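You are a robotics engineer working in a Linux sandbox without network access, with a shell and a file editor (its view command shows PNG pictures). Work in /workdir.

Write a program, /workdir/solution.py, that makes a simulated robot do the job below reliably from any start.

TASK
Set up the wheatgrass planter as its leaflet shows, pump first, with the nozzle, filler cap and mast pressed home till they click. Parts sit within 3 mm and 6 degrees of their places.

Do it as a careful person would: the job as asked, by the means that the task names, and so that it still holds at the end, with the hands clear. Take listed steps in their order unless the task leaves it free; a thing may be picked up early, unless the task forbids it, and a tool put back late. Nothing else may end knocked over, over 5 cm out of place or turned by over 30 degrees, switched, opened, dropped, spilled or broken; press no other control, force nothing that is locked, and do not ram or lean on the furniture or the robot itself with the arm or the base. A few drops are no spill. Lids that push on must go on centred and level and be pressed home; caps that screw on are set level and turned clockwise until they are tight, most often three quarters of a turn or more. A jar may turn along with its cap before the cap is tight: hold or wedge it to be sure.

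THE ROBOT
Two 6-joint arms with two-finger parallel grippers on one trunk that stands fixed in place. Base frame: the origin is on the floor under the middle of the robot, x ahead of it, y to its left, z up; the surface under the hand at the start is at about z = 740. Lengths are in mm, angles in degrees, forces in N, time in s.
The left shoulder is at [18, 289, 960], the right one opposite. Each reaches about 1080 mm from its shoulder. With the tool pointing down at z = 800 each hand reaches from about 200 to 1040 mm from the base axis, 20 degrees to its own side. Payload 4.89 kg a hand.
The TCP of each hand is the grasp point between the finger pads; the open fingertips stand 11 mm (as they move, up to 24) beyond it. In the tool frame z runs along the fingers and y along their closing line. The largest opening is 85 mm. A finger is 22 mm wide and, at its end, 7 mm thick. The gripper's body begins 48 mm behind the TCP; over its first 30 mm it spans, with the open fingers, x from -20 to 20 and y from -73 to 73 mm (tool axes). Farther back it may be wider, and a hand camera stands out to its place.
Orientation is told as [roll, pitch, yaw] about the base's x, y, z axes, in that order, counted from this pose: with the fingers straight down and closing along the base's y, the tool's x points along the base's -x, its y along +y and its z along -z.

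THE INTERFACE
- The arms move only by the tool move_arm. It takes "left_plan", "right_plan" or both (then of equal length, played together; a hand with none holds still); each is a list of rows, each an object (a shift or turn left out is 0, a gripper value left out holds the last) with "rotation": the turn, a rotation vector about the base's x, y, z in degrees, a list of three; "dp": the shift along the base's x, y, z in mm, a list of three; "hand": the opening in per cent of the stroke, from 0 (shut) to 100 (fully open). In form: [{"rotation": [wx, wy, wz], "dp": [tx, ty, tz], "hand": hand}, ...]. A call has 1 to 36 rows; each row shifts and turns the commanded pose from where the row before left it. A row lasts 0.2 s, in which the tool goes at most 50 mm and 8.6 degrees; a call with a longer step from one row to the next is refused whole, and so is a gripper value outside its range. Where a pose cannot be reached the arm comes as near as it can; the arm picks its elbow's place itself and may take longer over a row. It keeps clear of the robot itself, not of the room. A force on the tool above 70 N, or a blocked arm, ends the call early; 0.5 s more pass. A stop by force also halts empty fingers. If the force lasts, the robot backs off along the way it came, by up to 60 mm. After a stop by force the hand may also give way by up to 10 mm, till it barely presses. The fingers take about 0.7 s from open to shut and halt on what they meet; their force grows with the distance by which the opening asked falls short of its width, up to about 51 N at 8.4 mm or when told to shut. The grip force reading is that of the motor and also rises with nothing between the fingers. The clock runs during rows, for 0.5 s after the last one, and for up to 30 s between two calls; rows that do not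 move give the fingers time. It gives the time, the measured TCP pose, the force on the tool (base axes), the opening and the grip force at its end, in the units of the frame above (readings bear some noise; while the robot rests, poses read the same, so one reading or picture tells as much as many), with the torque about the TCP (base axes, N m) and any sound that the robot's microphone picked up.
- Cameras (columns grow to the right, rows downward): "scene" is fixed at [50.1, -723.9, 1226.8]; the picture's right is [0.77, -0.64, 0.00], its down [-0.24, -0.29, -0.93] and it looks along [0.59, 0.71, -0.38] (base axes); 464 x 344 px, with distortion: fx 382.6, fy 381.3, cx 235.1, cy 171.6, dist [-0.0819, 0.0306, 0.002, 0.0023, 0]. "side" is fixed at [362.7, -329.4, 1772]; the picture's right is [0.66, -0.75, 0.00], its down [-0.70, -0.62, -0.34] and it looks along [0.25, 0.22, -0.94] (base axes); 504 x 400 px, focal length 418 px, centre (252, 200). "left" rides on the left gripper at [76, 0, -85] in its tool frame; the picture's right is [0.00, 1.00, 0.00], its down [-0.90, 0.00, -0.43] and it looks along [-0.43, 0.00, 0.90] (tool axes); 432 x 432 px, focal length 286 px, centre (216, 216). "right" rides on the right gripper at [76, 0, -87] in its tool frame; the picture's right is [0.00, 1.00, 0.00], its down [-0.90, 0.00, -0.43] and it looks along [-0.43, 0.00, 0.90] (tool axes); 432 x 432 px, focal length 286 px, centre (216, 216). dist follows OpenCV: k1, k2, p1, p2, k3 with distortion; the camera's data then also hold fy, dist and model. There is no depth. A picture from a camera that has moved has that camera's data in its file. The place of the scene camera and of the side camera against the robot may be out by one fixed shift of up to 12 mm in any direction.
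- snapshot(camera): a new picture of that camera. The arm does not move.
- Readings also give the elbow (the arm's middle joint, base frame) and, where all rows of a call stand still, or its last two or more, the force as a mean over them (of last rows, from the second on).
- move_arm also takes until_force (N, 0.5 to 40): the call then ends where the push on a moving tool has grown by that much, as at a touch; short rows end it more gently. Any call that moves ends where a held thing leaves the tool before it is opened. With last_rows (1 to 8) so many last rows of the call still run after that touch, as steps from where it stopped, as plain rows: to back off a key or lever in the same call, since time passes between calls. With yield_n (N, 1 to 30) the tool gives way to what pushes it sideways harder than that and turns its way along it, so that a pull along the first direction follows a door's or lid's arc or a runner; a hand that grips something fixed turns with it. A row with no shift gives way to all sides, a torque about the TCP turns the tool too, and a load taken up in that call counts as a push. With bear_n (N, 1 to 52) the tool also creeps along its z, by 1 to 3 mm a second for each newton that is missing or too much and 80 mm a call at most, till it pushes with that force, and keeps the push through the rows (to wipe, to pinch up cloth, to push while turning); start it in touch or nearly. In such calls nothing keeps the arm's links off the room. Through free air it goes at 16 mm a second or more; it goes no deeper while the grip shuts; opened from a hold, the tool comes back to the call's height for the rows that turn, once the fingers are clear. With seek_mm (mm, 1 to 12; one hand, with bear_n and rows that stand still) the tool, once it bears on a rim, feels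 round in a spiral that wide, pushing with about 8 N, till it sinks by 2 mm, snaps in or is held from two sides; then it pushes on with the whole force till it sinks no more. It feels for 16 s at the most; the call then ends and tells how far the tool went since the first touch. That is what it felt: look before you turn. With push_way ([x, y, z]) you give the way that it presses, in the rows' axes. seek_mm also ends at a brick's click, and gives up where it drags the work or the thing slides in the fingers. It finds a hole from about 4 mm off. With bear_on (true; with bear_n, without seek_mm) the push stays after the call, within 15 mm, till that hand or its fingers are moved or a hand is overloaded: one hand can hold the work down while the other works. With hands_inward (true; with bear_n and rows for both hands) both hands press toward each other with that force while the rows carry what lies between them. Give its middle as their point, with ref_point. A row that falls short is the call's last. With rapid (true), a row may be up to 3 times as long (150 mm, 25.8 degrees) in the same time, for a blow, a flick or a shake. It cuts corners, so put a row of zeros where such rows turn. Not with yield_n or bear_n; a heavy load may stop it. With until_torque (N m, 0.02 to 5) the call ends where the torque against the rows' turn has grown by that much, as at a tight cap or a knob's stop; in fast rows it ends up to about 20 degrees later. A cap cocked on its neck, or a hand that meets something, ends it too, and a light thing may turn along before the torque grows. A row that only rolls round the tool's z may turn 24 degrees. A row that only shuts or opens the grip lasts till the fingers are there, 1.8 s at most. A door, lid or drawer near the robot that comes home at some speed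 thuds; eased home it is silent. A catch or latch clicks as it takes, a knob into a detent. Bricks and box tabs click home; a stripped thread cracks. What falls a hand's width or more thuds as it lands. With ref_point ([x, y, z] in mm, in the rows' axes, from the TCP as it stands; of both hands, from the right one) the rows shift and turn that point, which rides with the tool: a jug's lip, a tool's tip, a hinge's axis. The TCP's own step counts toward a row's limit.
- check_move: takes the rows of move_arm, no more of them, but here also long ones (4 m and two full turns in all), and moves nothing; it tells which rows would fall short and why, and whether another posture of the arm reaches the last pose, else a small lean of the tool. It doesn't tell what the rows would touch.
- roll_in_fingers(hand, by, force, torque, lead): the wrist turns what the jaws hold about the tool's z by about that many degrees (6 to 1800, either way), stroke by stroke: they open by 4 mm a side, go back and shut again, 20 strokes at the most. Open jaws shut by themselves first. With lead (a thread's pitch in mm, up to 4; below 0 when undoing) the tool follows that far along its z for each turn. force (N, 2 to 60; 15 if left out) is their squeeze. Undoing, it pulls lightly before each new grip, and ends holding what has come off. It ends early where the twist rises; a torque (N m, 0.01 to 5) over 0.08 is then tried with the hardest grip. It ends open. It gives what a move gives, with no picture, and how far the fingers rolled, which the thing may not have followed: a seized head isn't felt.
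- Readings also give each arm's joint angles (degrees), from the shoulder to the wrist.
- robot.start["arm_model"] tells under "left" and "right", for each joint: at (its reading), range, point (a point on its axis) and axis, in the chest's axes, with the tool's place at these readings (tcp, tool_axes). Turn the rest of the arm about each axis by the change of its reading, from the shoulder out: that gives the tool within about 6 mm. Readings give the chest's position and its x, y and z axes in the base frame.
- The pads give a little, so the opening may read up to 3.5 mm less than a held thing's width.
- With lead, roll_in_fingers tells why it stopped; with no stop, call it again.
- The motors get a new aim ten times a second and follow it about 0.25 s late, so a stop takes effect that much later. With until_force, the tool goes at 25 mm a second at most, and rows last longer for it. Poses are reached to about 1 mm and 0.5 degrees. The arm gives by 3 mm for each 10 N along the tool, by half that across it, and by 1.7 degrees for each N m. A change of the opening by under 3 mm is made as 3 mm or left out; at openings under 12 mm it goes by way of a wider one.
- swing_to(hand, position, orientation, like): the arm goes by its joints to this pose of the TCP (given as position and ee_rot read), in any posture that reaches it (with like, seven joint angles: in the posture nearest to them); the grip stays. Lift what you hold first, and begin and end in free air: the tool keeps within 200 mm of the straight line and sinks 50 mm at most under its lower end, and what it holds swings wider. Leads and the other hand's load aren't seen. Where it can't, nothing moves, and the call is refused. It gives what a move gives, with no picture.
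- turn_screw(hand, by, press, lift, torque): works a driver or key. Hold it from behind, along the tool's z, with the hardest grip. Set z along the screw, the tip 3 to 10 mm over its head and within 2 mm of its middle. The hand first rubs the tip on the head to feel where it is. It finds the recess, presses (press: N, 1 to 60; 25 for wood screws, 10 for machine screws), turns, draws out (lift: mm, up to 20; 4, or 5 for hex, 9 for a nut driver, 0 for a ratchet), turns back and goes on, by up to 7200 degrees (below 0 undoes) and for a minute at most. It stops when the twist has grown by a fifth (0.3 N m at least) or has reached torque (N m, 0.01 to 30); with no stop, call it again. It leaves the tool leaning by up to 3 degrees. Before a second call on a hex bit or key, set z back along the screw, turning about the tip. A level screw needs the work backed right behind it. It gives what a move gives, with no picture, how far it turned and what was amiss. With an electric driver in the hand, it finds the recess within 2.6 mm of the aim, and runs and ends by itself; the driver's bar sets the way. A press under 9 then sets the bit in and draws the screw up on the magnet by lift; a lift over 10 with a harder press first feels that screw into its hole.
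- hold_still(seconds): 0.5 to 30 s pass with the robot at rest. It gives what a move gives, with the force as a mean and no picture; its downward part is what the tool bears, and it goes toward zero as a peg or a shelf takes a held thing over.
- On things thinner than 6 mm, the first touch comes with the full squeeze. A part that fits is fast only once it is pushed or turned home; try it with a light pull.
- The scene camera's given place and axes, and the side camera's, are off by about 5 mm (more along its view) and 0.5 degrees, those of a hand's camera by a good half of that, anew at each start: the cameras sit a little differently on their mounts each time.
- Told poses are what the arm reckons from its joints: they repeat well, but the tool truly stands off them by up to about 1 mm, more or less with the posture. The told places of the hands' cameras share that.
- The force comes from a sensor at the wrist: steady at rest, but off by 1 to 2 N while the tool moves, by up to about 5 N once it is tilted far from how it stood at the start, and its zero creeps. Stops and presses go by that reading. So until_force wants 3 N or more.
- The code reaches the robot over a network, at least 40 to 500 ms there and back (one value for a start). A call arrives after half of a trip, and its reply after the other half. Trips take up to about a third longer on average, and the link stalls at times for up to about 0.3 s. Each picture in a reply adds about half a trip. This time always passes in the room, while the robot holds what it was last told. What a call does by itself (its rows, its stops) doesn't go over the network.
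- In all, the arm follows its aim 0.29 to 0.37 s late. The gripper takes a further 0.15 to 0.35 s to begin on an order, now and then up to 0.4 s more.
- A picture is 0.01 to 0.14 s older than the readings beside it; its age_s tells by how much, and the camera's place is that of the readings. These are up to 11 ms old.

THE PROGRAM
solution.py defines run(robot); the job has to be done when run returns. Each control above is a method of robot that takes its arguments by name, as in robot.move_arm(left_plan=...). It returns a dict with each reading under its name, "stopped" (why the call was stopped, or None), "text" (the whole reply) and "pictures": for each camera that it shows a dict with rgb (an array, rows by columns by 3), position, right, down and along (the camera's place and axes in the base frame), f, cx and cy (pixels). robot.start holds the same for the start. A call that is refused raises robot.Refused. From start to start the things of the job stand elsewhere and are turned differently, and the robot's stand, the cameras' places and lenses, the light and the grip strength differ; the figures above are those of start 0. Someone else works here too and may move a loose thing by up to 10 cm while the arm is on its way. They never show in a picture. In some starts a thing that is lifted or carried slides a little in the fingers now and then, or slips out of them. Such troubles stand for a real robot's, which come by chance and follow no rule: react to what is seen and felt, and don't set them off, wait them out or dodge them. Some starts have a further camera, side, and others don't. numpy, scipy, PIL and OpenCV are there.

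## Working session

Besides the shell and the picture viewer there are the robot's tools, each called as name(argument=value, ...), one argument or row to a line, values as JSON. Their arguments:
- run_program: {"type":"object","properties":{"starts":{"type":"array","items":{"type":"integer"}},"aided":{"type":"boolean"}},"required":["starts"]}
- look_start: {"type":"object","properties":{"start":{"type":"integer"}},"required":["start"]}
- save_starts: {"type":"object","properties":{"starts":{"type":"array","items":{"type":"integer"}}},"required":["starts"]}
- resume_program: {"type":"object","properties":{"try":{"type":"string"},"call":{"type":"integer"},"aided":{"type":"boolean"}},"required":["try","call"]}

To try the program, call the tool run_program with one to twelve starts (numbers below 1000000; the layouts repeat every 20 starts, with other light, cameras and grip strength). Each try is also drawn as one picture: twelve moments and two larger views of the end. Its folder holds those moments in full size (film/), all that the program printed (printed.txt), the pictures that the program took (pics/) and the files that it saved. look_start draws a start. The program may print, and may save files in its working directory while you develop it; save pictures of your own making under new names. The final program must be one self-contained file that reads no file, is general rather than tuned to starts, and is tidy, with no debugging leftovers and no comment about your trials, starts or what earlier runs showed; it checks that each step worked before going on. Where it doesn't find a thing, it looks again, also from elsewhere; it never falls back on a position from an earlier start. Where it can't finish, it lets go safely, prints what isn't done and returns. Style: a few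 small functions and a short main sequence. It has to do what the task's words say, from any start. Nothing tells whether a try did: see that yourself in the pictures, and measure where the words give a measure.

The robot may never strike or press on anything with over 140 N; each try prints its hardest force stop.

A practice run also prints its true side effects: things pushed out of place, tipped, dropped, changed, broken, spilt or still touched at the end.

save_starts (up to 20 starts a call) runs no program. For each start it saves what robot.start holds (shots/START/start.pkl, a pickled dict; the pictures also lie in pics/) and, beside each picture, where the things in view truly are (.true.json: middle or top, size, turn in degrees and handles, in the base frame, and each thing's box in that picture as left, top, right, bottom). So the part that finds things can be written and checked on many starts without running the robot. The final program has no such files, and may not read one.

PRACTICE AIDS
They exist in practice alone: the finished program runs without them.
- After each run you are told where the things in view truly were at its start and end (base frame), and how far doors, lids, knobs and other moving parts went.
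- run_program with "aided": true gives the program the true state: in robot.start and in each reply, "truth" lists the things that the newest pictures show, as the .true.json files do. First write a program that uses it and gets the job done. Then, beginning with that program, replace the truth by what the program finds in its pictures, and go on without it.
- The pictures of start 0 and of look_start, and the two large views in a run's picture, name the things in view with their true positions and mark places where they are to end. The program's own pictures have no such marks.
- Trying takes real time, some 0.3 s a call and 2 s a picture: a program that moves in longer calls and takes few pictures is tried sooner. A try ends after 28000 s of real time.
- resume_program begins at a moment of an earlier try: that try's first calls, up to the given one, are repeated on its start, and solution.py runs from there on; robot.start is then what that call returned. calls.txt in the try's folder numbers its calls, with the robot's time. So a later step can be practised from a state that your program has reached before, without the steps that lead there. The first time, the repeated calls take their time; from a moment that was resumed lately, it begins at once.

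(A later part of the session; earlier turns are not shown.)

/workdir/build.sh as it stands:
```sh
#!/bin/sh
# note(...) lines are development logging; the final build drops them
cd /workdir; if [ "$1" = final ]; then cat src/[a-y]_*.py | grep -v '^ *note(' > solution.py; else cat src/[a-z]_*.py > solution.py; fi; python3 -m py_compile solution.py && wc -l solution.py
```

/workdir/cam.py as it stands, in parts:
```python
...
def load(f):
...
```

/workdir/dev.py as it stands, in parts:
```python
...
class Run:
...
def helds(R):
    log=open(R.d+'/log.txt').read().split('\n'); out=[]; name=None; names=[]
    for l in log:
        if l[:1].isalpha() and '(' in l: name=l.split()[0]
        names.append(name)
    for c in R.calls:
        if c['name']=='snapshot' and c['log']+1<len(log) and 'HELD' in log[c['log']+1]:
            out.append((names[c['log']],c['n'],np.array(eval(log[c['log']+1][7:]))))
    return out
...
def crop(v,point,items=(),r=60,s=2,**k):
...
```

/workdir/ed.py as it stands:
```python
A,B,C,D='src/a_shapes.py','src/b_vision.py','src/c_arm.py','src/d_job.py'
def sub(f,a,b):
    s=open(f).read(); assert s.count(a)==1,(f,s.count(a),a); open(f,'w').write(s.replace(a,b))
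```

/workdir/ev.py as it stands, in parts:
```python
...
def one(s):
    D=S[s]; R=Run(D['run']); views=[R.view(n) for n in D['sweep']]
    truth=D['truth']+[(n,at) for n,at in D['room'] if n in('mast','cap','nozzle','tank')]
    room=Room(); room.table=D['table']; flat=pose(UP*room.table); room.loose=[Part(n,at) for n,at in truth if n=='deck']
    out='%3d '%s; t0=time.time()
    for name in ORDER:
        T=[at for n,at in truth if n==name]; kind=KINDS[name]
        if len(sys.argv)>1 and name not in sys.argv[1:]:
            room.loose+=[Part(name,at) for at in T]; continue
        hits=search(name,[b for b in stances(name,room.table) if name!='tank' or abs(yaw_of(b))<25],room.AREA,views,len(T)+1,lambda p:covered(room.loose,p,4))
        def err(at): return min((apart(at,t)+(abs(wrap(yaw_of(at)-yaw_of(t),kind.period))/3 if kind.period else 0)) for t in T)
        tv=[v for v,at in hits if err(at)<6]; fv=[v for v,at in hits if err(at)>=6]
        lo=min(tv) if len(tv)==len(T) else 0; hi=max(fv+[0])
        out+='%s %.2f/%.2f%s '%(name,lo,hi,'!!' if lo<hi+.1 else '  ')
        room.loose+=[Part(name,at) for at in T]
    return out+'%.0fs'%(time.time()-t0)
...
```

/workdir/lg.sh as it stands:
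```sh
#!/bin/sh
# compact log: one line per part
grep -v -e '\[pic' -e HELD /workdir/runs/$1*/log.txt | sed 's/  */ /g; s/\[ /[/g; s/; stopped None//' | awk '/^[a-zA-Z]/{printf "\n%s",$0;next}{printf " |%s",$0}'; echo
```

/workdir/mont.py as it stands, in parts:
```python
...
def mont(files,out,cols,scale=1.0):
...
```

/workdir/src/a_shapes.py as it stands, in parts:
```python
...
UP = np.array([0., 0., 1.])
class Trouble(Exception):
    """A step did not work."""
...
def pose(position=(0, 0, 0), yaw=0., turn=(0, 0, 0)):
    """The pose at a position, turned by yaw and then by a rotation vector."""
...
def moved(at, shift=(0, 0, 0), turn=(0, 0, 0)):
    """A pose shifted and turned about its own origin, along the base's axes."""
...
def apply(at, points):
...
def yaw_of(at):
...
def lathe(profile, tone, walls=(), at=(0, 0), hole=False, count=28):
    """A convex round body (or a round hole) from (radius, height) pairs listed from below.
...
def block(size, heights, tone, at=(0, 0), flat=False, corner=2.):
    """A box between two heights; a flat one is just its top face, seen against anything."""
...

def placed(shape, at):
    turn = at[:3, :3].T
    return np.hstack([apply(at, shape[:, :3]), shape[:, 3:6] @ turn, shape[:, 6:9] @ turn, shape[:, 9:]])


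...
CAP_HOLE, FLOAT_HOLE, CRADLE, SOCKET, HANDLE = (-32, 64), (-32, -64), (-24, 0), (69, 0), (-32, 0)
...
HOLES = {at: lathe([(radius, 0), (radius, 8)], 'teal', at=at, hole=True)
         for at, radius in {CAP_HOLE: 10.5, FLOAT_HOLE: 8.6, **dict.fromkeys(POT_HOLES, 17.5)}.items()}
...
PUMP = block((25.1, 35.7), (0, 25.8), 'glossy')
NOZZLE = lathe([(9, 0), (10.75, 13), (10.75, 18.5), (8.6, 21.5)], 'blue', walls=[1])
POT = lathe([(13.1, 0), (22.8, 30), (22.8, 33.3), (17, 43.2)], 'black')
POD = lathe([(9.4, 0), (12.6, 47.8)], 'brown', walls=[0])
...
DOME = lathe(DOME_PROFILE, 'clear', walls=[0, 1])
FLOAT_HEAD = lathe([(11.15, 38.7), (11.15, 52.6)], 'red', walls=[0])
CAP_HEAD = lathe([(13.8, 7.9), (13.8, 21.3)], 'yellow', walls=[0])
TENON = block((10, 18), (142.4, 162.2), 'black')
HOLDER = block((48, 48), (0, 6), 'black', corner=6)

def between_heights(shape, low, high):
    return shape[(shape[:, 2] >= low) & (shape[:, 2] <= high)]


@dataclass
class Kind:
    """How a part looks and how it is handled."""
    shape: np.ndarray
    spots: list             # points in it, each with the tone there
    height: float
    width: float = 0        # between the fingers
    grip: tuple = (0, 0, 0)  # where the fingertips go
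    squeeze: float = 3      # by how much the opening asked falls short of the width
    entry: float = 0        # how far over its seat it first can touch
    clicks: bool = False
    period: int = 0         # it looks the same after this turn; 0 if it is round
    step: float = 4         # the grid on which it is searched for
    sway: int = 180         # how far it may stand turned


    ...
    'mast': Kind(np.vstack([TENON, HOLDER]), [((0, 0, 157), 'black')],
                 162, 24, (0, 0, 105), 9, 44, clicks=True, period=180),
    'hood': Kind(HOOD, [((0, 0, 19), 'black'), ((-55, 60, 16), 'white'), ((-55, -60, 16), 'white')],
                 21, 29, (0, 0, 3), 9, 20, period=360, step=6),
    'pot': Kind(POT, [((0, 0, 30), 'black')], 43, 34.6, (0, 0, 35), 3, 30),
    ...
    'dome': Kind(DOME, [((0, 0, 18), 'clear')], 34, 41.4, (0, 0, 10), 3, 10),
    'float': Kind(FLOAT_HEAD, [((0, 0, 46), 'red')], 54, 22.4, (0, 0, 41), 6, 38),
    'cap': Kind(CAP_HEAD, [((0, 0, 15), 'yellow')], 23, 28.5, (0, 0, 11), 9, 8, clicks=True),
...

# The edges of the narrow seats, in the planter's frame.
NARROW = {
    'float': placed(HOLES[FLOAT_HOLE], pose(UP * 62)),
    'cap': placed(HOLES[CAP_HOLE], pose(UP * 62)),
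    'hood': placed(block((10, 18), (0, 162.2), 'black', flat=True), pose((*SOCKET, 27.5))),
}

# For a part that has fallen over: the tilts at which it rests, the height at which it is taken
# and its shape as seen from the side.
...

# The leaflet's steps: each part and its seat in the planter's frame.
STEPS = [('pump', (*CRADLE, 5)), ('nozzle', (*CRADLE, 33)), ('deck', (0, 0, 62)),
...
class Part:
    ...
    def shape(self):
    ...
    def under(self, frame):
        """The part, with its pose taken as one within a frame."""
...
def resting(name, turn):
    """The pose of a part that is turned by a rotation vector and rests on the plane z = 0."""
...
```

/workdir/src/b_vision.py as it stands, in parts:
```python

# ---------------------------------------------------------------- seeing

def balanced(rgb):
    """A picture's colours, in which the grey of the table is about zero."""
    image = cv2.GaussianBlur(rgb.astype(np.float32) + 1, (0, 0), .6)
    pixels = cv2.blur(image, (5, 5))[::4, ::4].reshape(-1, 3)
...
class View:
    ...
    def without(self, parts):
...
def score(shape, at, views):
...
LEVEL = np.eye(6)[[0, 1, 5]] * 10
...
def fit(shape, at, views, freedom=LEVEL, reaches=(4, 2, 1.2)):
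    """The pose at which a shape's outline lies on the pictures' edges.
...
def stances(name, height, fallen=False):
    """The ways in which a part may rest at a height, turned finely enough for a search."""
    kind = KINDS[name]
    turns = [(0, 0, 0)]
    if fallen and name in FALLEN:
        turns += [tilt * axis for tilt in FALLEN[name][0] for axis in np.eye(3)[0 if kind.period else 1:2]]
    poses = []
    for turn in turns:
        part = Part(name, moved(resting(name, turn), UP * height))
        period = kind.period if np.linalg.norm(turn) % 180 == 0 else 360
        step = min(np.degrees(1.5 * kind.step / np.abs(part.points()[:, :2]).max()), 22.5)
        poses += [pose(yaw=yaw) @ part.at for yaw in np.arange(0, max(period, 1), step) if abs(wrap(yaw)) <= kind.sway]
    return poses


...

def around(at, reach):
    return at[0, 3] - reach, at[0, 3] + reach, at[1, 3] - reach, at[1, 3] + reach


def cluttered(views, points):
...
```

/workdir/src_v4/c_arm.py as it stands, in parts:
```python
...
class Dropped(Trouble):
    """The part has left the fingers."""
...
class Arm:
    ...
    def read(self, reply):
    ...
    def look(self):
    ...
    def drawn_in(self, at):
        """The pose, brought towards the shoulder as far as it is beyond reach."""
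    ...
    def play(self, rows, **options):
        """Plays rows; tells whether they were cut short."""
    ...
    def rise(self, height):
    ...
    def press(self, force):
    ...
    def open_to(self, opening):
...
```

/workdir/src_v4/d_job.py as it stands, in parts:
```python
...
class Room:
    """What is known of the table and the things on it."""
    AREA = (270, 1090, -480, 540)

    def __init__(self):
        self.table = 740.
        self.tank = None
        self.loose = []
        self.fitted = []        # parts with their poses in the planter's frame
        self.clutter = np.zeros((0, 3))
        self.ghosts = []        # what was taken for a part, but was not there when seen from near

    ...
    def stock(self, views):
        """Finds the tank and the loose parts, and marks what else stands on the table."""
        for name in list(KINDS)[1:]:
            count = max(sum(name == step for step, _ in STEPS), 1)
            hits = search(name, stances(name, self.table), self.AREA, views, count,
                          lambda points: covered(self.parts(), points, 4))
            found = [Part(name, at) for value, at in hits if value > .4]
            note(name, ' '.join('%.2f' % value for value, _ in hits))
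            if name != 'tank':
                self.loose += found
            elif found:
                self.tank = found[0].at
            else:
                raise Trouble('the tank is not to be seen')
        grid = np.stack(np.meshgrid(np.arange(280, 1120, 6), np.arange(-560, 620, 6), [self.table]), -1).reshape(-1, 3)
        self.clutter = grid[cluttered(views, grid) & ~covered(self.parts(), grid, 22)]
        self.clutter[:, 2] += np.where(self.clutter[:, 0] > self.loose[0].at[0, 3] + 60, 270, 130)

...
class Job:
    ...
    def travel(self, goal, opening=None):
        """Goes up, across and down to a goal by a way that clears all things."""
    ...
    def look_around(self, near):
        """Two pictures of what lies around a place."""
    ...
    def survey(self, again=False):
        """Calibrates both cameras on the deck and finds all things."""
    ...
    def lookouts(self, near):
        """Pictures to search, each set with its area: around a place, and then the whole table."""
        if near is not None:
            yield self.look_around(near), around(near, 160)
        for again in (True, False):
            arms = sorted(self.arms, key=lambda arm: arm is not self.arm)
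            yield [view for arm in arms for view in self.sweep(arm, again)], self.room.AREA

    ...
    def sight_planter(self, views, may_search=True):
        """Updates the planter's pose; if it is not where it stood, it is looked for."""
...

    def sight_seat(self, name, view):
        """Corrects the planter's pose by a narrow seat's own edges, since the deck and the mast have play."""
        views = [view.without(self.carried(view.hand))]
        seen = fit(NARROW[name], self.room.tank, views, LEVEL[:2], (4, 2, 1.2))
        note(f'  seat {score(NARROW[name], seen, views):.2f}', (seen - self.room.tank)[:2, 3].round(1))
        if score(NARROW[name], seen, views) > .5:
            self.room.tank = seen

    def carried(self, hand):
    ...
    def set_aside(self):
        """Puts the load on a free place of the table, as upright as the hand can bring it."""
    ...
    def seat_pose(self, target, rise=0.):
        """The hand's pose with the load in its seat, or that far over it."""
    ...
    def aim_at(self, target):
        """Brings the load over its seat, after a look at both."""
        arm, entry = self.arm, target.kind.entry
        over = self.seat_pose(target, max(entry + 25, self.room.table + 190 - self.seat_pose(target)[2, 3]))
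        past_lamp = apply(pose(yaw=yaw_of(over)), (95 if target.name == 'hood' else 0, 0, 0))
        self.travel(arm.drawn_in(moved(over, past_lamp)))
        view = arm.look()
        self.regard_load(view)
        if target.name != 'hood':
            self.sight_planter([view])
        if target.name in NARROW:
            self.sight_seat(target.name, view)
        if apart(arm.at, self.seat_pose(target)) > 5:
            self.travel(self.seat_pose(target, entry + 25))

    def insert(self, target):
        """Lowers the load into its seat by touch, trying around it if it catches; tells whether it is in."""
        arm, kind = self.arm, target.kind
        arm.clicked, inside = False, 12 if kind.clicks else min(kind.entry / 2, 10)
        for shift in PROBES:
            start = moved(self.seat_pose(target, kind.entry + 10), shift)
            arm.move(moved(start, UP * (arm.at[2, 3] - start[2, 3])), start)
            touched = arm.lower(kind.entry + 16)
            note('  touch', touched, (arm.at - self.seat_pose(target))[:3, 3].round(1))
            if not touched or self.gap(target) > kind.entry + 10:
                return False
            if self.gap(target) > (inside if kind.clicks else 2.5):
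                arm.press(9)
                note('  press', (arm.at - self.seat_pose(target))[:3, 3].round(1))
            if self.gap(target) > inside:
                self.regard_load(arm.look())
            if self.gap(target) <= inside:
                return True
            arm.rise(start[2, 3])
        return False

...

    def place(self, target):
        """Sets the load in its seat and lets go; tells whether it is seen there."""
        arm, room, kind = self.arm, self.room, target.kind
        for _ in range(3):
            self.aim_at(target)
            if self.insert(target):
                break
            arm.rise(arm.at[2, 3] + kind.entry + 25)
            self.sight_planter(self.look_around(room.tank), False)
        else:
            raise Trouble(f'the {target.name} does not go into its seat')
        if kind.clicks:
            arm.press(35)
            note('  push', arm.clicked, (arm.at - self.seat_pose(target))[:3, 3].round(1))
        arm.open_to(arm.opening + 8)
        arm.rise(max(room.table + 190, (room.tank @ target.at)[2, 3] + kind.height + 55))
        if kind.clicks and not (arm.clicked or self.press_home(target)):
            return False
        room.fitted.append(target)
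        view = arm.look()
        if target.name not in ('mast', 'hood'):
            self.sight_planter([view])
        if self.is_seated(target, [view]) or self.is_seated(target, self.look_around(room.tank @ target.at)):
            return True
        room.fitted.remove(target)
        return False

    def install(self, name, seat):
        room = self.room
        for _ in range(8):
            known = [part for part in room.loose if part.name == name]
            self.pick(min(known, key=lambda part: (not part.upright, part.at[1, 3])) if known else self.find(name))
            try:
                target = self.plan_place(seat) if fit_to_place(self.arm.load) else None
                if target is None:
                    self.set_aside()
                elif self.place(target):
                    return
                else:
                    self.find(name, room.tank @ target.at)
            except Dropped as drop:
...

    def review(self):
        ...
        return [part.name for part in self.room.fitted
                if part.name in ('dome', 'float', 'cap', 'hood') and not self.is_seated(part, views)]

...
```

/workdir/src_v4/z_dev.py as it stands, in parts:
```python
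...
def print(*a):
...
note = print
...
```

```bash
cd /workdir && python3 - <<'E'
from ed import *
sub(A,"""# The edges of the narrow seats, in the planter's frame.
NARROW = {
    'float': placed(HOLES[FLOAT_HOLE], pose(UP * 62)),
    'cap': placed(HOLES[CAP_HOLE], pose(UP * 62)),
    'hood': placed(block((10, 18), (0, 162.2), 'black', flat=True), pose((*SOCKET, 27.5))),
}
""","""# The upper edges of the narrow holes, in the planter's frame.
NARROW = {name: placed(between_heights(HOLES[hole], 7, 9), pose(UP * 62))
          for name, hole in (('float', FLOAT_HOLE), ('cap', CAP_HOLE))}
""")
sub(A,"""def between_heights(shape, low, high):
    return shape[(shape[:, 2] >= low) & (shape[:, 2] <= high)]


@dataclass
class Kind:""","""@dataclass
class Kind:""")
sub(A,"""def placed(shape, at):""","""def between_heights(shape, low, high):
    return shape[(shape[:, 2] >= low) & (shape[:, 2] <= high)]


def tube(radii, heights, tone):
    \"\"\"The flanks of a round body, without its end faces.\"\"\"
    return between_heights(lathe(list(zip(radii, heights)), tone, [0]), heights[0] + 1, heights[1] - 1)


def placed(shape, at):""")
sub(A,"""CAP_HEAD =""","""STEM = between_heights(lathe([(8, 0), (8, 38)], 'white', walls=[0]), 0, 37)
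CAP_HEAD =""")
s=open(A).read(); i=s.index("# For a part that has fallen over"); j=s.index("# The leaflet's steps")
s=s[:i]+'''# For a part that has fallen over: the turns about its x and y after which it rests, the height at
# which it is taken, and what shows of it from the side besides its usual shape.
UPENDED = (0, 180)
FALLEN = {
    'pump': ([(90, 0), (0, 90), (140, 0)], 13, tube((4, 4), (25, 39), 'glossy')),
    'nozzle': ([(0, 84), UPENDED], 14, tube((9, 9), (0, 12), 'blue')),
    'pot': ([(0, 72), UPENDED], 31, np.vstack([tube((13.1, 16.5), (0, 30), 'black'),
                                               tube((17.2, 17.2), (34, 43), 'black')])),
    'pod': ([(0, 86), UPENDED], 30, POD[:0]),
    'dome': ([(0, 90), UPENDED], 16, DOME[:0]),
    'float': ([(0, 85), UPENDED], 43, STEM),
    'cap': ([(0, 64), (0, 90), UPENDED], 14, between_heights(lathe([(10, 0), (10, 8)], 'yellow', [0]), 0, 7)),
    'mast': ([(90, 0), (0, 90)], 105, None),
}

'''+s[j:]
# keep whole shapes instead
s=s.replace("""# which it is taken, and what shows of it from the side besides its usual shape.""","""# which it is taken, and its shape as seen from the side.""")
s=s.replace("13, tube((4, 4), (25, 39), 'glossy')),","13, np.vstack([PUMP, tube((4, 4), (25, 39), 'glossy')])),")
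s=s.replace("14, tube((9, 9), (0, 12), 'blue')),","14, np.vstack([NOZZLE, tube((9, 9), (0, 12), 'blue')])),")
s=s.replace("""np.vstack([tube((13.1, 16.5), (0, 30), 'black'),
""","""np.vstack([POT, tube((13.1, 16.5), (0, 30), 'black'),
""").replace("POD[:0]","POD").replace("DOME[:0]","DOME").replace("43, STEM),","43, np.vstack([FLOAT_HEAD, STEM])),")
s=s.replace("14, between_heights(lathe([(10, 0), (10, 8)], 'yellow', [0]), 0, 7)),","14, np.vstack([CAP_HEAD, PLUG])),")
s=s.replace("105, None),","105, np.vstack([between_heights(TENON, 143, 163), SHAFT])),")
s=s.replace("TENON = block(","PLUG = between_heights(lathe([(10, 0), (10, 8)], 'yellow', walls=[0]), 0, 7)\nSHAFT = block((14, 24), (0, 142.4), 'metal')\nTENON = block(")
s=s.replace("54, 22.4, (0, 0, 41), 6, 38)","54, 22.4, (0, 0, 41), 8, 38)")
s=s.replace("""    clicks: bool = False
""","""    nudge: float = 9        # the push that it gets if it catches on its way in
    clicks: bool = False
""").replace("162, 24, (0, 0, 105), 9, 44, clicks","162, 24, (0, 0, 105), 9, 44, 14, clicks").replace("21, 29, (0, 0, 3), 9, 20, period","21, 29, (0, 0, 3), 9, 20, 18, period")
open(A,'w').write(s)
sub(B,"""    turns = [(0, 0, 0)]
    if fallen and name in FALLEN:
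        turns += [tilt * axis for tilt in FALLEN[name][0] for axis in np.eye(3)[0 if kind.period else 1:2]]
    poses = []
    for turn in turns:
        part = Part(name, moved(resting(name, turn), UP * height))
""","""    poses = []
    for turn in [(0, 0)] + (FALLEN[name][0] if fallen and name in FALLEN else []):
        part = Part(name, moved(resting(name, (*turn, 0)), UP * height))
""")
sub(B,"""def around(at, reach):
    return at[0, 3] - reach, at[0, 3] + reach, at[1, 3] - reach, at[1, 3] + reach
""","""def around(at, reach):
    \"\"\"The part of the table within a reach of a pose.\"\"\"
    return (*np.clip(at[0, 3] + (-reach, reach), *TABLE[:2]), *np.clip(at[1, 3] + (-reach, reach), *TABLE[2:]))
""".replace("at[0, 3] + (-reach, reach)","at[0, 3] + np.array([-reach, reach])").replace("at[1, 3] + (-reach, reach)","at[1, 3] + np.array([-reach, reach])").replace("""    return (*np.clip(at[0, 3] + np.array([-reach, reach]), *TABLE[:2]), *np.clip(at[1, 3] + np.array([-reach, reach]), *TABLE[2:]))
""","""    span = np.array([-reach, reach])
    return (*np.clip(at[0, 3] + span, *TABLE[:2]), *np.clip(at[1, 3] + span, *TABLE[2:]))
"""))
sub(B,"""# ---------------------------------------------------------------- seeing
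""","""# ---------------------------------------------------------------- seeing

TABLE = (265, 1090, -480, 540)      # the least and greatest x and y at which things are looked for

""")
s=open(D).read()
s=s.replace("    AREA = (270, 1090, -480, 540)\n","").replace("self.room.AREA","TABLE").replace("room.AREA","TABLE").replace("self.AREA","TABLE")
open(D,'w').write(s)
sub(D,"""    def sight_seat(self, name, view):
        \"\"\"Corrects the planter's pose by a narrow seat's own edges, since the deck and the mast have play.\"\"\"
        views = [view.without(self.carried(view.hand))]
        seen = fit(NARROW[name], self.room.tank, views, LEVEL[:2], (4, 2, 1.2))
        note(f'  seat {score(NARROW[name], seen, views):.2f}', (seen - self.room.tank)[:2, 3].round(1))
        if score(NARROW[name], seen, views) > .5:
            self.room.tank = seen
""","""    def sight_hole(self, name, view):
        \"\"\"Corrects the aim by a narrow hole's own edge, since the deck has play, and by the float's tip.\"\"\"
        arm, views = self.arm, [view.without(self.carried(view.hand))]
        hole = fit(NARROW[name], self.room.tank, views, LEVEL[:2])
        note(f'  hole {score(NARROW[name], hole, views):.2f}', (hole - self.room.tank)[:2, 3].round(1))
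        if score(NARROW[name], hole, views) > .5:
            self.room.tank = hole
        if name == 'float':
            tip = fit(STEM, arm.at @ arm.load.at, [view], LEVEL[:2])
            note(f'  tip {score(STEM, tip, [view]):.2f}', (tip - arm.at @ arm.load.at)[:2, 3].round(1))
            if score(STEM, tip, [view]) > .4:
                arm.load.at = np.linalg.inv(arm.at) @ tip
""")
sub(D,"self.sight_seat(target.name, view)","self.sight_hole(target.name, view)")
sub(D,"""        over = self.seat_pose(target, max(entry + 25, self.room.table + 190 - self.seat_pose(target)[2, 3]))
        past_lamp = apply(pose(yaw=yaw_of(over)), (95 if target.name == 'hood' else 0, 0, 0))
        self.travel(arm.drawn_in(moved(over, past_lamp)))
        view = arm.look()
""","""        self.travel(arm.drawn_in(self.seat_pose(target, max(entry + 25, self.room.table + 190 - self.seat_pose(target)[2, 3]))))
        view = arm.look()
""".replace("""        self.travel(arm.drawn_in(self.seat_pose(target, max(entry + 25, self.room.table + 190 - self.seat_pose(target)[2, 3]))))
""","""        rise = max(entry + 25, self.room.table + 190 - self.seat_pose(target)[2, 3])
        self.travel(arm.drawn_in(self.seat_pose(target, rise)))
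"""))
sub(D,"arm.press(9)","arm.press(kind.nudge)")
sub(D,"""    def place(self, target):
        \"\"\"Sets the load in its seat and lets go; tells whether it is seen there.\"\"\"
        arm, room, kind = self.arm, self.room, target.kind
        for _ in range(3):
            self.aim_at(target)
            if self.insert(target):
                break
            arm.rise(arm.at[2, 3] + kind.entry + 25)
            self.sight_planter(self.look_around(room.tank), False)
        else:
            raise Trouble(f'the {target.name} does not go into its seat')
        if kind.clicks:""","""    def bring_in(self, target):
        \"\"\"Gets the load into its seat, with a new look at the planter if need be; tells whether it is in.\"\"\"
        for _ in range(2):
            self.aim_at(target)
            if self.insert(target):
                return True
            self.arm.rise(self.arm.at[2, 3] + target.kind.entry + 25)
            self.sight_planter(self.look_around(self.room.tank), False)
        return False

    def leave(self, target):
        \"\"\"Presses the load home if it is to click and lets go; tells whether it is seen in its seat.\"\"\"
        arm, room, kind = self.arm, self.room, target.kind
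        if kind.clicks:""")
sub(D,"""                if target is None:
                    self.set_aside()
                elif self.place(target):""","""                if target is None or not self.bring_in(target):
                    self.set_aside()
                elif self.leave(target):""")
sub(D,"('dome', 'float', 'cap', 'hood')","('dome', 'float', 'cap')")
E
grep -n "AREA" src/*.py; ./build.sh; sed -i 's/room.AREA/TABLE/' ev.py
```

```text
1369 solution.py
```

```bash
cd /workdir && cat >> src/z_dev.py <<'E'
DROP_TEST = True
class _Done(Exception):
    pass
def _drop_test(robot):
    job = Job(robot); job.survey(); room = job.room
    rng = np.random.default_rng(int(abs(robot.start['left_position'][0]) * 1000)); res = []
    for name in rng.permutation(['pump', 'nozzle', 'pot', 'pod', 'dome', 'float', 'cap', 'mast', 'hood']).tolist():
        state = []
        def plan_place(seat):
            arm = job.arm; load = arm.load
            if not state:
                state.append(1)
                arm.rise(arm.at[2, 3] + rng.uniform(45, 110))
                arm.open_to(arm.opening + 12)
                raise Dropped(load.under(arm.at))
            part = load.under(arm.at); arm.open_to(arm.opening + 10); arm.rise(arm.at[2, 3] + 90); room.loose.append(part)
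            raise _Done
        job.plan_place = plan_place
        note(name, '(test)'); n0 = robot.n
        try:
            job.install(name, (0, 0, 0))
        except _Done:
            res.append(f'{name}:{robot.n - n0}')
        except (Trouble, robot.Refused) as e:
            note('  FAILED', e); res.append(f'{name}:FAIL')
            try:
                if job.arm.load: job.set_aside()
                job.arm.rise(room.table + 240)
            except (Trouble, robot.Refused) as e:
                note('  FAILED2', e); job.arm.open_to(85)
    note('result', *res)
if DROP_TEST:
    _run = _drop_test
E
./build.sh
```

```text
1402 solution.py
```

run_program(
  starts=[20,31,35,36],
  aided=true,
)

```text
start 20: the program ran to its end; ended at 760 s after 301 calls; force stops 0; side effects: none; picture: runs/019_start20/film.png
truly, at the start (base frame, mm): black water pump middle [916.0, -299.0, 759.0], turned 27.0 degrees; teal planter deck middle [785.0, 3.0, 755.0], turned -89.0 degrees; black net pot middle [468.0, 34.0, 761.0], turned 0.0 degrees; brown seed pod middle [779.0, -173.0, 764.0], turned -129.0 degrees; clear dome middle [474.0, -30.0, 757.0], turned -103.0 degrees; black net pot middle [445.0, -251.0, 761.0], turned 84.0 degrees; brown seed pod middle [453.0, -172.0, 764.0], turned 107.0 degrees; clear dome middle [611.0, 273.0, 757.0], turned -12.0 degrees; black net pot middle [537.0, -279.0, 761.0], turned -142.0 degrees; brown seed pod middle [634.0, -190.0, 764.0], turned 69.0 degrees; clear dome middle [462.0, 145.0, 757.0], turned 100.0 degrees; black net pot middle [736.0, -244.0, 761.0], turned 17.0 degrees; brown seed pod middle [740.0, -310.0, 764.0], turned -84.0 degrees; clear dome middle [565.0, 199.0, 757.0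], turned -98.0 degrees; red level float middle [677.0, -279.0, 767.0], turned -80.0 degrees; white lamp hood middle [794.0, 298.0, 750.0], turned -180.0 degrees
truly, at the end (base frame, mm): black water pump middle [906.0, -286.0, 759.0], turned 43.0 degrees; teal planter deck middle [785.0, 3.0, 755.0], turned -89.0 degrees; black net pot middle [468.0, 34.0, 761.0], turned 0.0 degrees; brown seed pod middle [779.0, -173.0, 764.0], turned -129.0 degrees; clear dome middle [381.0, 10.0, 757.0], turned -103.0 degrees; black net pot middle [445.0, -249.0, 761.0], turned 83.0 degrees; brown seed pod middle [453.0, -172.0, 764.0], turned 107.0 degrees; clear dome middle [611.0, 273.0, 757.0], turned -12.0 degrees; black net pot middle [575.0, -165.0, 759.0], turned -157.0 degrees; brown seed pod middle [634.0, -190.0, 764.0], turned 70.0 degrees; clear dome middle [462.0, 145.0, 757.0], turned 100.0 degrees; black net pot middle [736.0, -244.0, 761.0], turned 17.0 degrees; brown seed pod middle [773.0, -295.0, 752.0], turned -66.0 degrees; clear dome middle [565.0, 199.0, 757.0], turned -98.0 degrees; red level float middle [653.0, -168.0, 750.0], turned -21.0 degrees; white lamp hood middle [797.0, 291.0, 750.0], turned -177.0 degrees
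  pot close [((1.0), ([-0.6,  1. ]), 0)]
result mast:22 nozzle:22 cap:63 dome:24 hood:22 pod:22 pump:18 float:FAIL pot:20 | calls 301 real 822 s

start 31: the program ran to its end; ended at 684 s after 245 calls; force stops 0; side effects: none; picture: runs/019_start31/film.png
truly, at the start (base frame, mm): black water pump middle [791.0, -96.0, 759.0], turned -34.0 degrees; teal planter deck middle [775.0, 188.0, 755.0], turned -89.0 degrees; black net pot middle [461.0, -36.0, 761.0], turned -18.0 degrees; brown seed pod middle [663.0, -205.0, 764.0], turned -40.0 degrees; clear dome middle [406.0, 140.0, 757.0], turned 167.0 degrees; black net pot middle [579.0, -52.0, 761.0], turned -16.0 degrees; brown seed pod middle [785.0, 1.0, 764.0], turned -101.0 degrees; clear dome middle [496.0, 170.0, 757.0], turned -156.0 degrees; black net pot middle [478.0, 57.0, 761.0], turned -119.0 degrees; brown seed pod middle [534.0, -140.0, 764.0], turned 113.0 degrees; clear dome middle [534.0, 441.0, 757.0], turned -19.0 degrees; black net pot middle [789.0, -168.0, 761.0], turned 172.0 degrees; brown seed pod middle [710.0, -48.0, 764.0], turned -84.0 degrees; clear dome middle [411.0, 294.0, 757.0], turned -25.0 degrees; red level float middle [549.0, -206.0, 767.0], turned -137.0 degrees; white lamp hood middle [805.0, 446.0, 750.0], turned 180.0 degrees
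truly, at the end (base frame, mm): black water pump middle [803.0, -70.0, 759.0], turned -74.0 degrees; teal planter deck middle [775.0, 188.0, 755.0], turned -89.0 degrees; black net pot middle [461.0, -36.0, 761.0], turned -18.0 degrees; brown seed pod middle [692.0, -221.0, 752.0], turned 71.0 degrees; clear dome middle [410.0, 35.0, 757.0], turned 174.0 degrees; black net pot middle [579.0, -52.0, 761.0], turned -16.0 degrees; brown seed pod middle [785.0, 1.0, 764.0], turned -101.0 degrees; clear dome middle [496.0, 170.0, 757.0], turned -156.0 degrees; black net pot middle [478.0, 57.0, 761.0], turned -119.0 degrees; brown seed pod middle [534.0, -140.0, 764.0], turned 113.0 degrees; clear dome middle [534.0, 441.0, 757.0], turned -19.0 degrees; black net pot middle [765.0, -154.0, 759.0], turned -141.0 degrees; brown seed pod middle [710.0, -48.0, 764.0], turned -84.0 degrees; clear dome middle [411.0, 294.0, 757.0], turned -25.0 degrees; red level float middle [390.0, -212.0, 767.0], turned -85.0 degrees; white lamp hood middle [810.0, 426.0, 750.0], turned -170.0 degrees
  cap close [((0.9), ([ 0.2, -0.1]), 0)]
result pod:20 float:32 mast:22 dome:19 nozzle:22 pot:27 pump:19 hood:22 cap:20 | calls 245 real 732 s

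start 35: the program ran to its end; ended at 843 s after 316 calls; force stops 0; side effects: none; picture: runs/019_start35/film.png
truly, at the start (base frame, mm): black water pump middle [685.0, -183.0, 759.0], turned 102.0 degrees; teal planter deck middle [801.0, 127.0, 755.0], turned -83.0 degrees; black net pot middle [414.0, 223.0, 761.0], turned 42.0 degrees; brown seed pod middle [515.0, 16.0, 764.0], turned 148.0 degrees; clear dome middle [643.0, 403.0, 757.0], turned -56.0 degrees; black net pot middle [448.0, 31.0, 761.0], turned -86.0 degrees; brown seed pod middle [341.0, 23.0, 764.0], turned -7.0 degrees; clear dome middle [504.0, 242.0, 757.0], turned 169.0 degrees; black net pot middle [621.0, -51.0, 761.0], turned -156.0 degrees; brown seed pod middle [529.0, -107.0, 764.0], turned -98.0 degrees; clear dome middle [543.0, 357.0, 757.0], turned 1.0 degrees; black net pot middle [848.0, -194.0, 761.0], turned 60.0 degrees; brown seed pod middle [500.0, 89.0, 764.0], turned -147.0 degrees; clear dome middle [446.0, 385.0, 757.0], turned 160.0 degrees; red level float middle [487.0, -169.0, 767.0], turned -133.0 degrees; white lamp hood middle [817.0, 429.0, 750.0], turned -180.0 degrees
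truly, at the end (base frame, mm): black water pump middle [690.0, -193.0, 759.0], turned 79.0 degrees; teal planter deck middle [801.0, 127.0, 755.0], turned -83.0 degrees; black net pot middle [414.0, 223.0, 761.0], turned 42.0 degrees; brown seed pod middle [515.0, 16.0, 764.0], turned 148.0 degrees; clear dome middle [643.0, 403.0, 757.0], turned -56.0 degrees; black net pot middle [448.0, 31.0, 761.0], turned -86.0 degrees; brown seed pod middle [341.0, 23.0, 764.0], turned -7.0 degrees; clear dome middle [492.0, 348.0, 757.0], turned -140.0 degrees; black net pot middle [621.0, -51.0, 761.0], turned -156.0 degrees; brown seed pod middle [519.0, -141.0, 752.0], turned -72.0 degrees; clear dome middle [543.0, 355.0, 757.0], turned 1.0 degrees; black net pot middle [808.0, -200.0, 759.0], turned 81.0 degrees; brown seed pod middle [500.0, 89.0, 764.0], turned -147.0 degrees; clear dome middle [446.0, 385.0, 757.0], turned 160.0 degrees; red level float middle [600.0, -150.0, 767.0], turned 152.0 degrees; white lamp hood middle [361.0, -177.0, 750.0], turned 180.0 degrees
  mast close [((0.75), ([ 0., -0.]), 0)]
result hood:35 pot:21 cap:55 pump:20 float:34 dome:20 nozzle:FAIL pod:21 mast:22 | calls 316 real 858 s

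start 36: the program ran to its end; ended at 729 s after 293 calls; force stops 0; side effects: none; picture: runs/019_start36/film.png
truly, at the start (base frame, mm): black water pump middle [807.0, -278.0, 759.0], turned 51.0 degrees; teal planter deck middle [745.0, 57.0, 755.0], turned -87.0 degrees; black net pot middle [434.0, 78.0, 761.0], turned 109.0 degrees; brown seed pod middle [553.0, -128.0, 764.0], turned -84.0 degrees; clear dome middle [514.0, 238.0, 757.0], turned -143.0 degrees; black net pot middle [500.0, -284.0, 761.0], turned 60.0 degrees; brown seed pod middle [732.0, -221.0, 764.0], turned -98.0 degrees; clear dome middle [522.0, 327.0, 757.0], turned -141.0 degrees; black net pot middle [429.0, -136.0, 761.0], turned 177.0 degrees; brown seed pod middle [512.0, -198.0, 764.0], turned -40.0 degrees; clear dome middle [373.0, 213.0, 757.0], turned 163.0 degrees; black net pot middle [410.0, -11.0, 761.0], turned 101.0 degrees; brown seed pod middle [689.0, -343.0, 764.0], turned -2.0 degrees; clear dome middle [596.0, 253.0, 757.0], turned -177.0 degrees; red level float middle [620.0, -170.0, 767.0], turned 47.0 degrees; white lamp hood middle [760.0, 339.0, 750.0], turned -180.0 degrees
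truly, at the end (base frame, mm): black water pump middle [817.0, -269.0, 759.0], turned 56.0 degrees; teal planter deck middle [745.0, 57.0, 755.0], turned -87.0 degrees; black net pot middle [434.0, 78.0, 761.0], turned 109.0 degrees; brown seed pod middle [553.0, -128.0, 764.0], turned -84.0 degrees; clear dome middle [513.0, 237.0, 757.0], turned -143.0 degrees; black net pot middle [487.0, -285.0, 759.0], turned 82.0 degrees; brown seed pod middle [732.0, -220.0, 764.0], turned -98.0 degrees; clear dome middle [522.0, 327.0, 757.0], turned -141.0 degrees; black net pot middle [429.0, -133.0, 761.0], turned 177.0 degrees; brown seed pod middle [512.0, -198.0, 764.0], turned -40.0 degrees; clear dome middle [352.0, 370.0, 757.0], turned -149.0 degrees; black net pot middle [410.0, -11.0, 761.0], turned 101.0 degrees; brown seed pod middle [709.0, -312.0, 752.0], turned -28.0 degrees; red level float middle [360.0, -251.0, 767.0], turned -177.0 degrees; white lamp hood middle [760.0, 330.0, 750.0], turned -174.0 degrees; blue spray nozzle middle [360.0, 199.0, 751.0], turned 110.0 degrees
  cap close [((0.58), ([1.8, 3.1]), 0)]
result hood:22 pump:21 mast:22 dome:18 pot:22 pod:20 nozzle:37 float:52 cap:37 | calls 293 real 802 s
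```

```bash
cd /workdir && for s in 20 35 36 31; do echo "== $s"; ./lg.sh 019_start$s | grep test | sed 's/((/(/g; s/(\[/[/g; s/\])/]/g; s/(test) | plan [0-9.]* lean [0-9]* | [a-z]* close [^|]*//; s/| dropped at//; s/\. / /g; s/\., /, /g; s/\.\]/]/g' | cut -c1-1300; done
```

```text
== 20
mast  [712 186 819] | spot mast [(0.7), [712, 187, 740], 0), (0.58), [678, -25, 756], 90)] | plan 0.00 lean 0 | mast close [(0.71), [-0.1, -0.1], 0)]
nozzle | [74 heard thud]  [823 -220 839] | spot nozzle [(0.98), [856, -153, 740], 0)] | plan 0.59 lean 0 | nozzle close [(0.95), [-0.4, 0.2], 0)]
cap  [811 -378 801] | spot cap [(0.88), [759, -382, 763], 180)] | plan 1.83 lean 45 | cap close [(0.83), [0.9, 0.3], 180)] | grip failed [-0.3 0.1 7 ] | spot cap [(0.98), [757, -382, 740], 0)] | plan 0.47 lean 0 | cap close [(0.86), [1.5, 0.2], 180)] | plan 1.91 lean 10 | cap close [(0.85), [-0.2, -0.5], 180)] | aside 0.01 [360 -360 763] 180 10 | plan 1.25 lean 35 | cap close [(0.46), [-2.1, 7.7], 0)] | plan 0.00 lean 0 | cap close [(0.68), [-1.8, -6.1], 0)] | plan 0.00 lean 0 | cap close [(0.81), [1 , -0.5], 0)]
dome | [156 heard thud]  [475 -29 849] | spot dome [(0.88), [453, -44, 740], 0), (0.26), [581, -121, 744], 0)] | plan 0.03 lean 0 | dome close [(0.65), [0.1, 0 ], 0)] | spot dome [(0.95), [382, 10, 740], 0), (0.31), [584, -121, 744], 0)] | plan 0.00 lean 0 | dome close [(0.92), [-0, 0], 0)]
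hood  [795 263 798] | spot hood [(0.9), [798, 257, 740], 0), (0.11), [671, 138, 744], 0)] | plan 0.07 lean 0 | hood close [(0.85), [1 , -0.1], 0)]
pod  [741 -308 789] | spot pod [(0.91), [752, -304, 749], 86)] | plan 0.05 lean 0 | pod close [(1.0), [-0.3, -0.3], 0)]
pump  [918 -298 814] | spot pump [(0.81), [905, -286, 740], 0)] | plan 0.08 lean 0 | pump close [(0.84), [0.2, 0.2], 0)]
float | [243 heard thud]  [677 -278 829] | spot float [(0.58), [657, -185, 794], 180)] | plan 3.06 lean 45 | float close [(0.56), [-7.8, 43.8], 85)] | plan 3.64 lean 30 | blocked [658 -191 813] | plan 3.66 lean 30 | blocked [657 -192 814] | plan 4.14 lean 0 | blocked [658 -183 811] | plan 4.15 lean 0 | blocked [656 -183 811] | plan 4.24 lean 30 | blocked [655 -175 813] | plan 4.25 lean 30 | blocked [656 -175 813] | plan 5.64 lean 30 | blocked [656 -192 814] | FAILED the float could not be taken
pot  [537 -277 828] | spot pot [(0.45), [574, -169, 740], 0), (0.19), [578, -138, 787], 180)] | plan 0.01 lean 0 | pot close [(1.0), [-0.6, 1 ], 0)]
== 35
hood  [817 395 807] | spot hood [(0.9), [817, 376, 740], 0), (0.08), [697, 265, 744], 0)] | plan 0.80 lean 0 | hood close [(0.9), [0.2, -0.4], 0)] | aside 0.01 [360 -211 740] 0 0 | plan 0.05 lean 0 | hood close [(0.81), [0.1, -0.7], 0)]
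pot  [848 -194 811] | spot pot [(0.71), [826, -198, 752], 72)] | plan 0.04 lean 0 | pot close [(0.82), [-0 , -0.4], 0)]
cap | [106 heard thud]  [792 -119 829] | spot cap [(0.85), [803, -126, 740], 0), (0.14), [657, 4, 758], 90)] | plan 0.04 lean 0 | cap close [(0.68), [9.9, 7.1], 64)] | plan 0.87 lean 14 | cap close [(0.73), [-18.7, -1.1], 64)] | plan 1.12 lean 14 | cap close [(0.74), [9.9, -6.2], 0)] | aside 0.06 [720 -91 740] 0 16 | plan 0.00 lean 0 | cap close [(0.4), [0 , -0.1], 0)] | spot cap [(0.78), [719, -91, 740], 0), (0.49), [663, 46, 758], 90)] | plan 0.00 lean 0 | cap close [(0.71), [-10.9, 1.5], 64)] | aside 0.04 [705 -91 754] 90 25 | plan 1.11 lean 0 | cap close [(0.74), [16.2, -0.4], 0)]
pump  [683 -184 827] | spot pump [(0.79), [689, -194, 740], 0)] | plan 0.45 lean 0 | pump close [(0.81), [0 , 0.3], 0)]
float | [181 heard thud]  [485 -169 830] | spot float [(0.78), [483, -185, 748], 85)] | plan 0.66 lean 30 | float close [(0.75), [-0.7, 0.4], 85)] | aside 0.20 [600 -151 740] 0 55 | plan 0.05 lean 0 | float close [(1.0), [-1.4, 0.5], 0)]
dome | [216 heard thud]  [504 242 833] | spot dome [(0.87), [492, 349, 774], 180), (0.32), [625, 288, 765], 90)] | plan 0.09 lean 0 | dome close [(0.75), [-0 , -1.1], 0)]
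nozzle | [235 heard thud]  [826 -51 848] | spot nozzle [(0.12), [703, 66, 740], 0), (0.73), [705, 65, 753], 84)] | plan 3.30 lean 26 | blocked [698 65 827] | plan 3.60 lean 29 | blocked [684 66 828] | plan 4.20 lean 1 | blocked [691 66 833] | plan 4.29 lean 29 | blocked [684 66 828] | plan 5.30 lean 26 | blocked [699 66 826] | plan 5.30 lean 26 | blocked [700 65 826] | plan 5.30 lean 26 | blocked [699 66 826] | plan 5.30 lean 26 | blocked [699 65 826] | FAILED the nozzle could not be taken
pod | [282 heard thud]  [526 -108 841] | spot pod [(0.89), [524, -119, 749], 86), (0.25), [712, 35, 753], 86)] | plan 0.01 lean 0 | pod close [(0.91), [-1.3, 0 ], 0)]
mast | [304 heard thud]  [798 339 840] | spot mast [(0.73), [798, 339, 740], 0), (0.3), [701, 27, 751], 90)] | plan 0.01 lean 0 | mast close [(0.75), [0, -0], 0)]
== 36
hood | [52 heard thud]  [761 305 843] | spot hood [(0.88), [763, 296, 739], 0), (0.08), [630, 156, 743], 0)] | plan 0.24 lean 0 | hood close [(0.81), [0.3, 0 ], 0)]
pump  [807 -276 793] | spot pump [(0.83), [816, -269, 739], 0)] | plan 0.28 lean 0 | pump close [(0.85), [-0.1, 0.2], 0)]
mast  [692 246 819] | spot mast [(0.7), [693, 246, 739], 0), (0.46), [489, 189, 755], 90)] | plan 0.00 lean 0 | mast close [(0.71), [0 , -0.1], 0)]
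dome | [114 heard thud]  [373 212 848] | spot dome [(0.72), [352, 370, 773], 180), (0.27), [514, 154, 764], 90)] | plan 0.08 lean 0 | dome close [(0.78), [-1.1, -1 ], 0)]
pot  [500 -282 783] | spot pot [(0.79), [507, -281, 752], 72)] | plan 0.00 lean 0 | pot close [(1.0), [-0.4, 0.4], 0)]
pod | [155 heard thud]  [689 -340 844] | spot pod [(0.93), [696, -330, 749], 86)] | plan 0.00 lean 0 | pod close [(0.98), [-0.1, -0.3], 0)]
nozzle  [657 -217 795] | spot nozzle [(1.0), [615, -238, 739], 0)] | plan 0.04 lean 0 | nozzle close [(0.95), [0.4, 0.6], 180)] | aside 0.01 [360 200 762] 180 0 | plan 1.22 lean 35 | nozzle close [(0.81), [-0.6, -2.6], 0)] | plan 0.00 lean 0 | nozzle close [(0.95), [-0.6, 0.2], 0)]
float  [619 -168 803] | spot float [(0.88), [704, -131, 747], 85)] | plan 1.75 lean 0 | float close [(0.87), [-0, -0], 85)] | aside 0.03 [400 -272 750] 90 5 | plan 0.63 lean 35 | float close [] | spot float [(0.8), [401, -274, 747], 85)] | plan 0.62 lean 30 | float close [(0.8), [0.1, -0.2], 85)] | aside 0.17 [360 -250 739] 0 55 | plan 0.00 lean 0 | float close [(1.0), [-1 , -0.3], 0)]
cap | [264 heard thud]  [681 -167 843] | spot cap [(0.95), [667, -221, 739], 0), (0.47), [642, -36, 757], 90)] | plan 0.00 lean 0 | cap close [(0.89), [0.6, -1.5], 180)] | plan 1.29 lean 35 | cap close [(0.9), [-0 , -0.3], 180)] | aside 0.41 [671 -150 754] 90 55 | plan 1.06 lean 40 | cap close [(0.47), [-12.6, -10.8], 0)] | plan 0.01 lean 0 | cap close [(0.58), [1.8, 3.1], 0)]
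== 31
pod  [663 -206 813] | spot pod [(0.93), [673, -205, 750], 86)] | plan 0.20 lean 0 | pod close [(0.94), [-0 , 0.4], 0)]
float  [549 -207 829] | spot float [(0.87), [538, -217, 748], 85)] | plan 0.68 lean 30 | float close [(0.87), [0.2, 0.2], 85)] | aside 0.08 [390 -211 740] 0 55 | plan 0.00 lean 0 | float close [(0.97), [-0.7, -2 ], 0)]
mast  [646 391 810] | spot mast [(0.7), [646, 392, 740], 0), (0.65), [567, 65, 756], 90)] | plan 0.02 lean 0 | mast close [(0.7), [-0.1, -0.1], 0)]
dome  [405 140 817] | spot dome [(0.85), [410, 34, 774], 180)] | plan 0.18 lean 0 | dome close [(0.89), [0.2, -1 ], 0)]
nozzle  [923 -152 792] | spot nozzle [(1.0), [929, -157, 740], 0)] | plan 0.03 lean 0 | nozzle close [(0.98), [0.2, -0 ], 0)]
pot | [165 heard thud]  [788 -168 824] | spot pot [(0.59), [777, -118, 753], 72)] | plan 0.12 lean 0 | pot close [(0.4), [0.9, 1.7], 0)] | spot pot [(1.0), [579, -53, 740], 0), (0.19), [649, 17, 757], 72)] | plan 0.12 lean 0 | pot close [(0.83), [-0.1, 0.1], 0)]
pump | [192 heard thud]  [791 -94 849] | spot pot [(0.28), [763, -154, 740], 0)] | spot pump [(0.83), [802, -70, 740], 0), (0.25), [678, 37, 744], 0)] | plan 0.43 lean 0 | pump close [(0.83), [0.3, 0.3], 0)]
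hood  [807 412 838] | spot hood [(0.92), [816, 392, 740], 0), (0.1), [695, 289, 744], 0)] | plan 0.05 lean 0 | hood close [(0.91), [0.1, -0 ], 0)]
cap | [233 heard thud]  [650 -47 850] | spot cap [(0.93), [650, -48, 740], 0), (0.35), [586, 97, 758], 90)] | plan 0.91 lean 8 | cap close [(0.9), [0.2, -0.1], 0)]
```

```bash
cd /workdir && export OMP_NUM_THREADS=1 OPENBLAS_NUM_THREADS=1 && cat > t4.py <<'E'
from dev import *
ims=[]
for r,tag,pt in (('019_start20','spot float',(653,-168,750)),('019_start35','spot nozzle',(705,65,753))):
    R=Run(r); ns=list(R.V); n=[k for k in ns if any(tag in l for l in open(R.d+'/log.txt').read().split('\n')[R.calls[k-1]['log']:R.calls[k-1]['log']+3])][-1]
    i=ns.index(n)
    for k in ns[i-1:i+(2 if 'float' in tag else 1)]:
        v=R.view(k); ims.append(crop(v,pt,[],r=90,s=2))
    print([(t['name'],t['centre'],t['tilt'],t['yaw']) for t in v.truth if 'float' in t['name'] or 'nozz' in t['name']])
mont(ims,'v/a.png',3,1)
for s in (20,31,35,36):
    R=Run('019_start%d'%s); last={}
    for c in R.calls:
        for t in c.get('truth') or []:
            if t['tilt']>20: last[t['name']]=(t['centre'],t['tilt'])
    print(s,last)
E
python3 t4.py
```

```text
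[('red level float', [653.0, -168.0, 750.0], 85, -24.0)]
[('red level float', [600.0, -150.0, 767.0], 0, 152.0)]
20 {'brown seed pod': ([773.0, -295.0, 752.0], 84), 'red level float': ([653.0, -168.0, 750.0], 85), 'black net pot': ([575.0, -165.0, 759.0], 73)}
31 {'brown seed pod': ([692.0, -221.0, 752.0], 84), 'red level float': ([521.0, -235.0, 750.0], 85), 'clear dome': ([410.0, 35.0, 757.0], 180), 'black net pot': ([765.0, -154.0, 759.0], 72)}
35 {'black net pot': ([808.0, -200.0, 759.0], 72), 'red level float': ([476.0, -209.0, 750.0], 85), 'clear dome': ([492.0, 348.0, 757.0], 180), 'brown seed pod': ([519.0, -141.0, 752.0], 84)}
36 {'clear dome': ([352.0, 370.0, 757.0], 180), 'black net pot': ([487.0, -285.0, 759.0], 72), 'brown seed pod': ([709.0, -312.0, 752.0], 84), 'blue spray nozzle': ([360.0, 199.0, 751.0], 180), 'red level float': ([380.0, -262.0, 750.0], 85), 'yellow filler cap': ([663.0, -159.0, 755.0], 90)}
```

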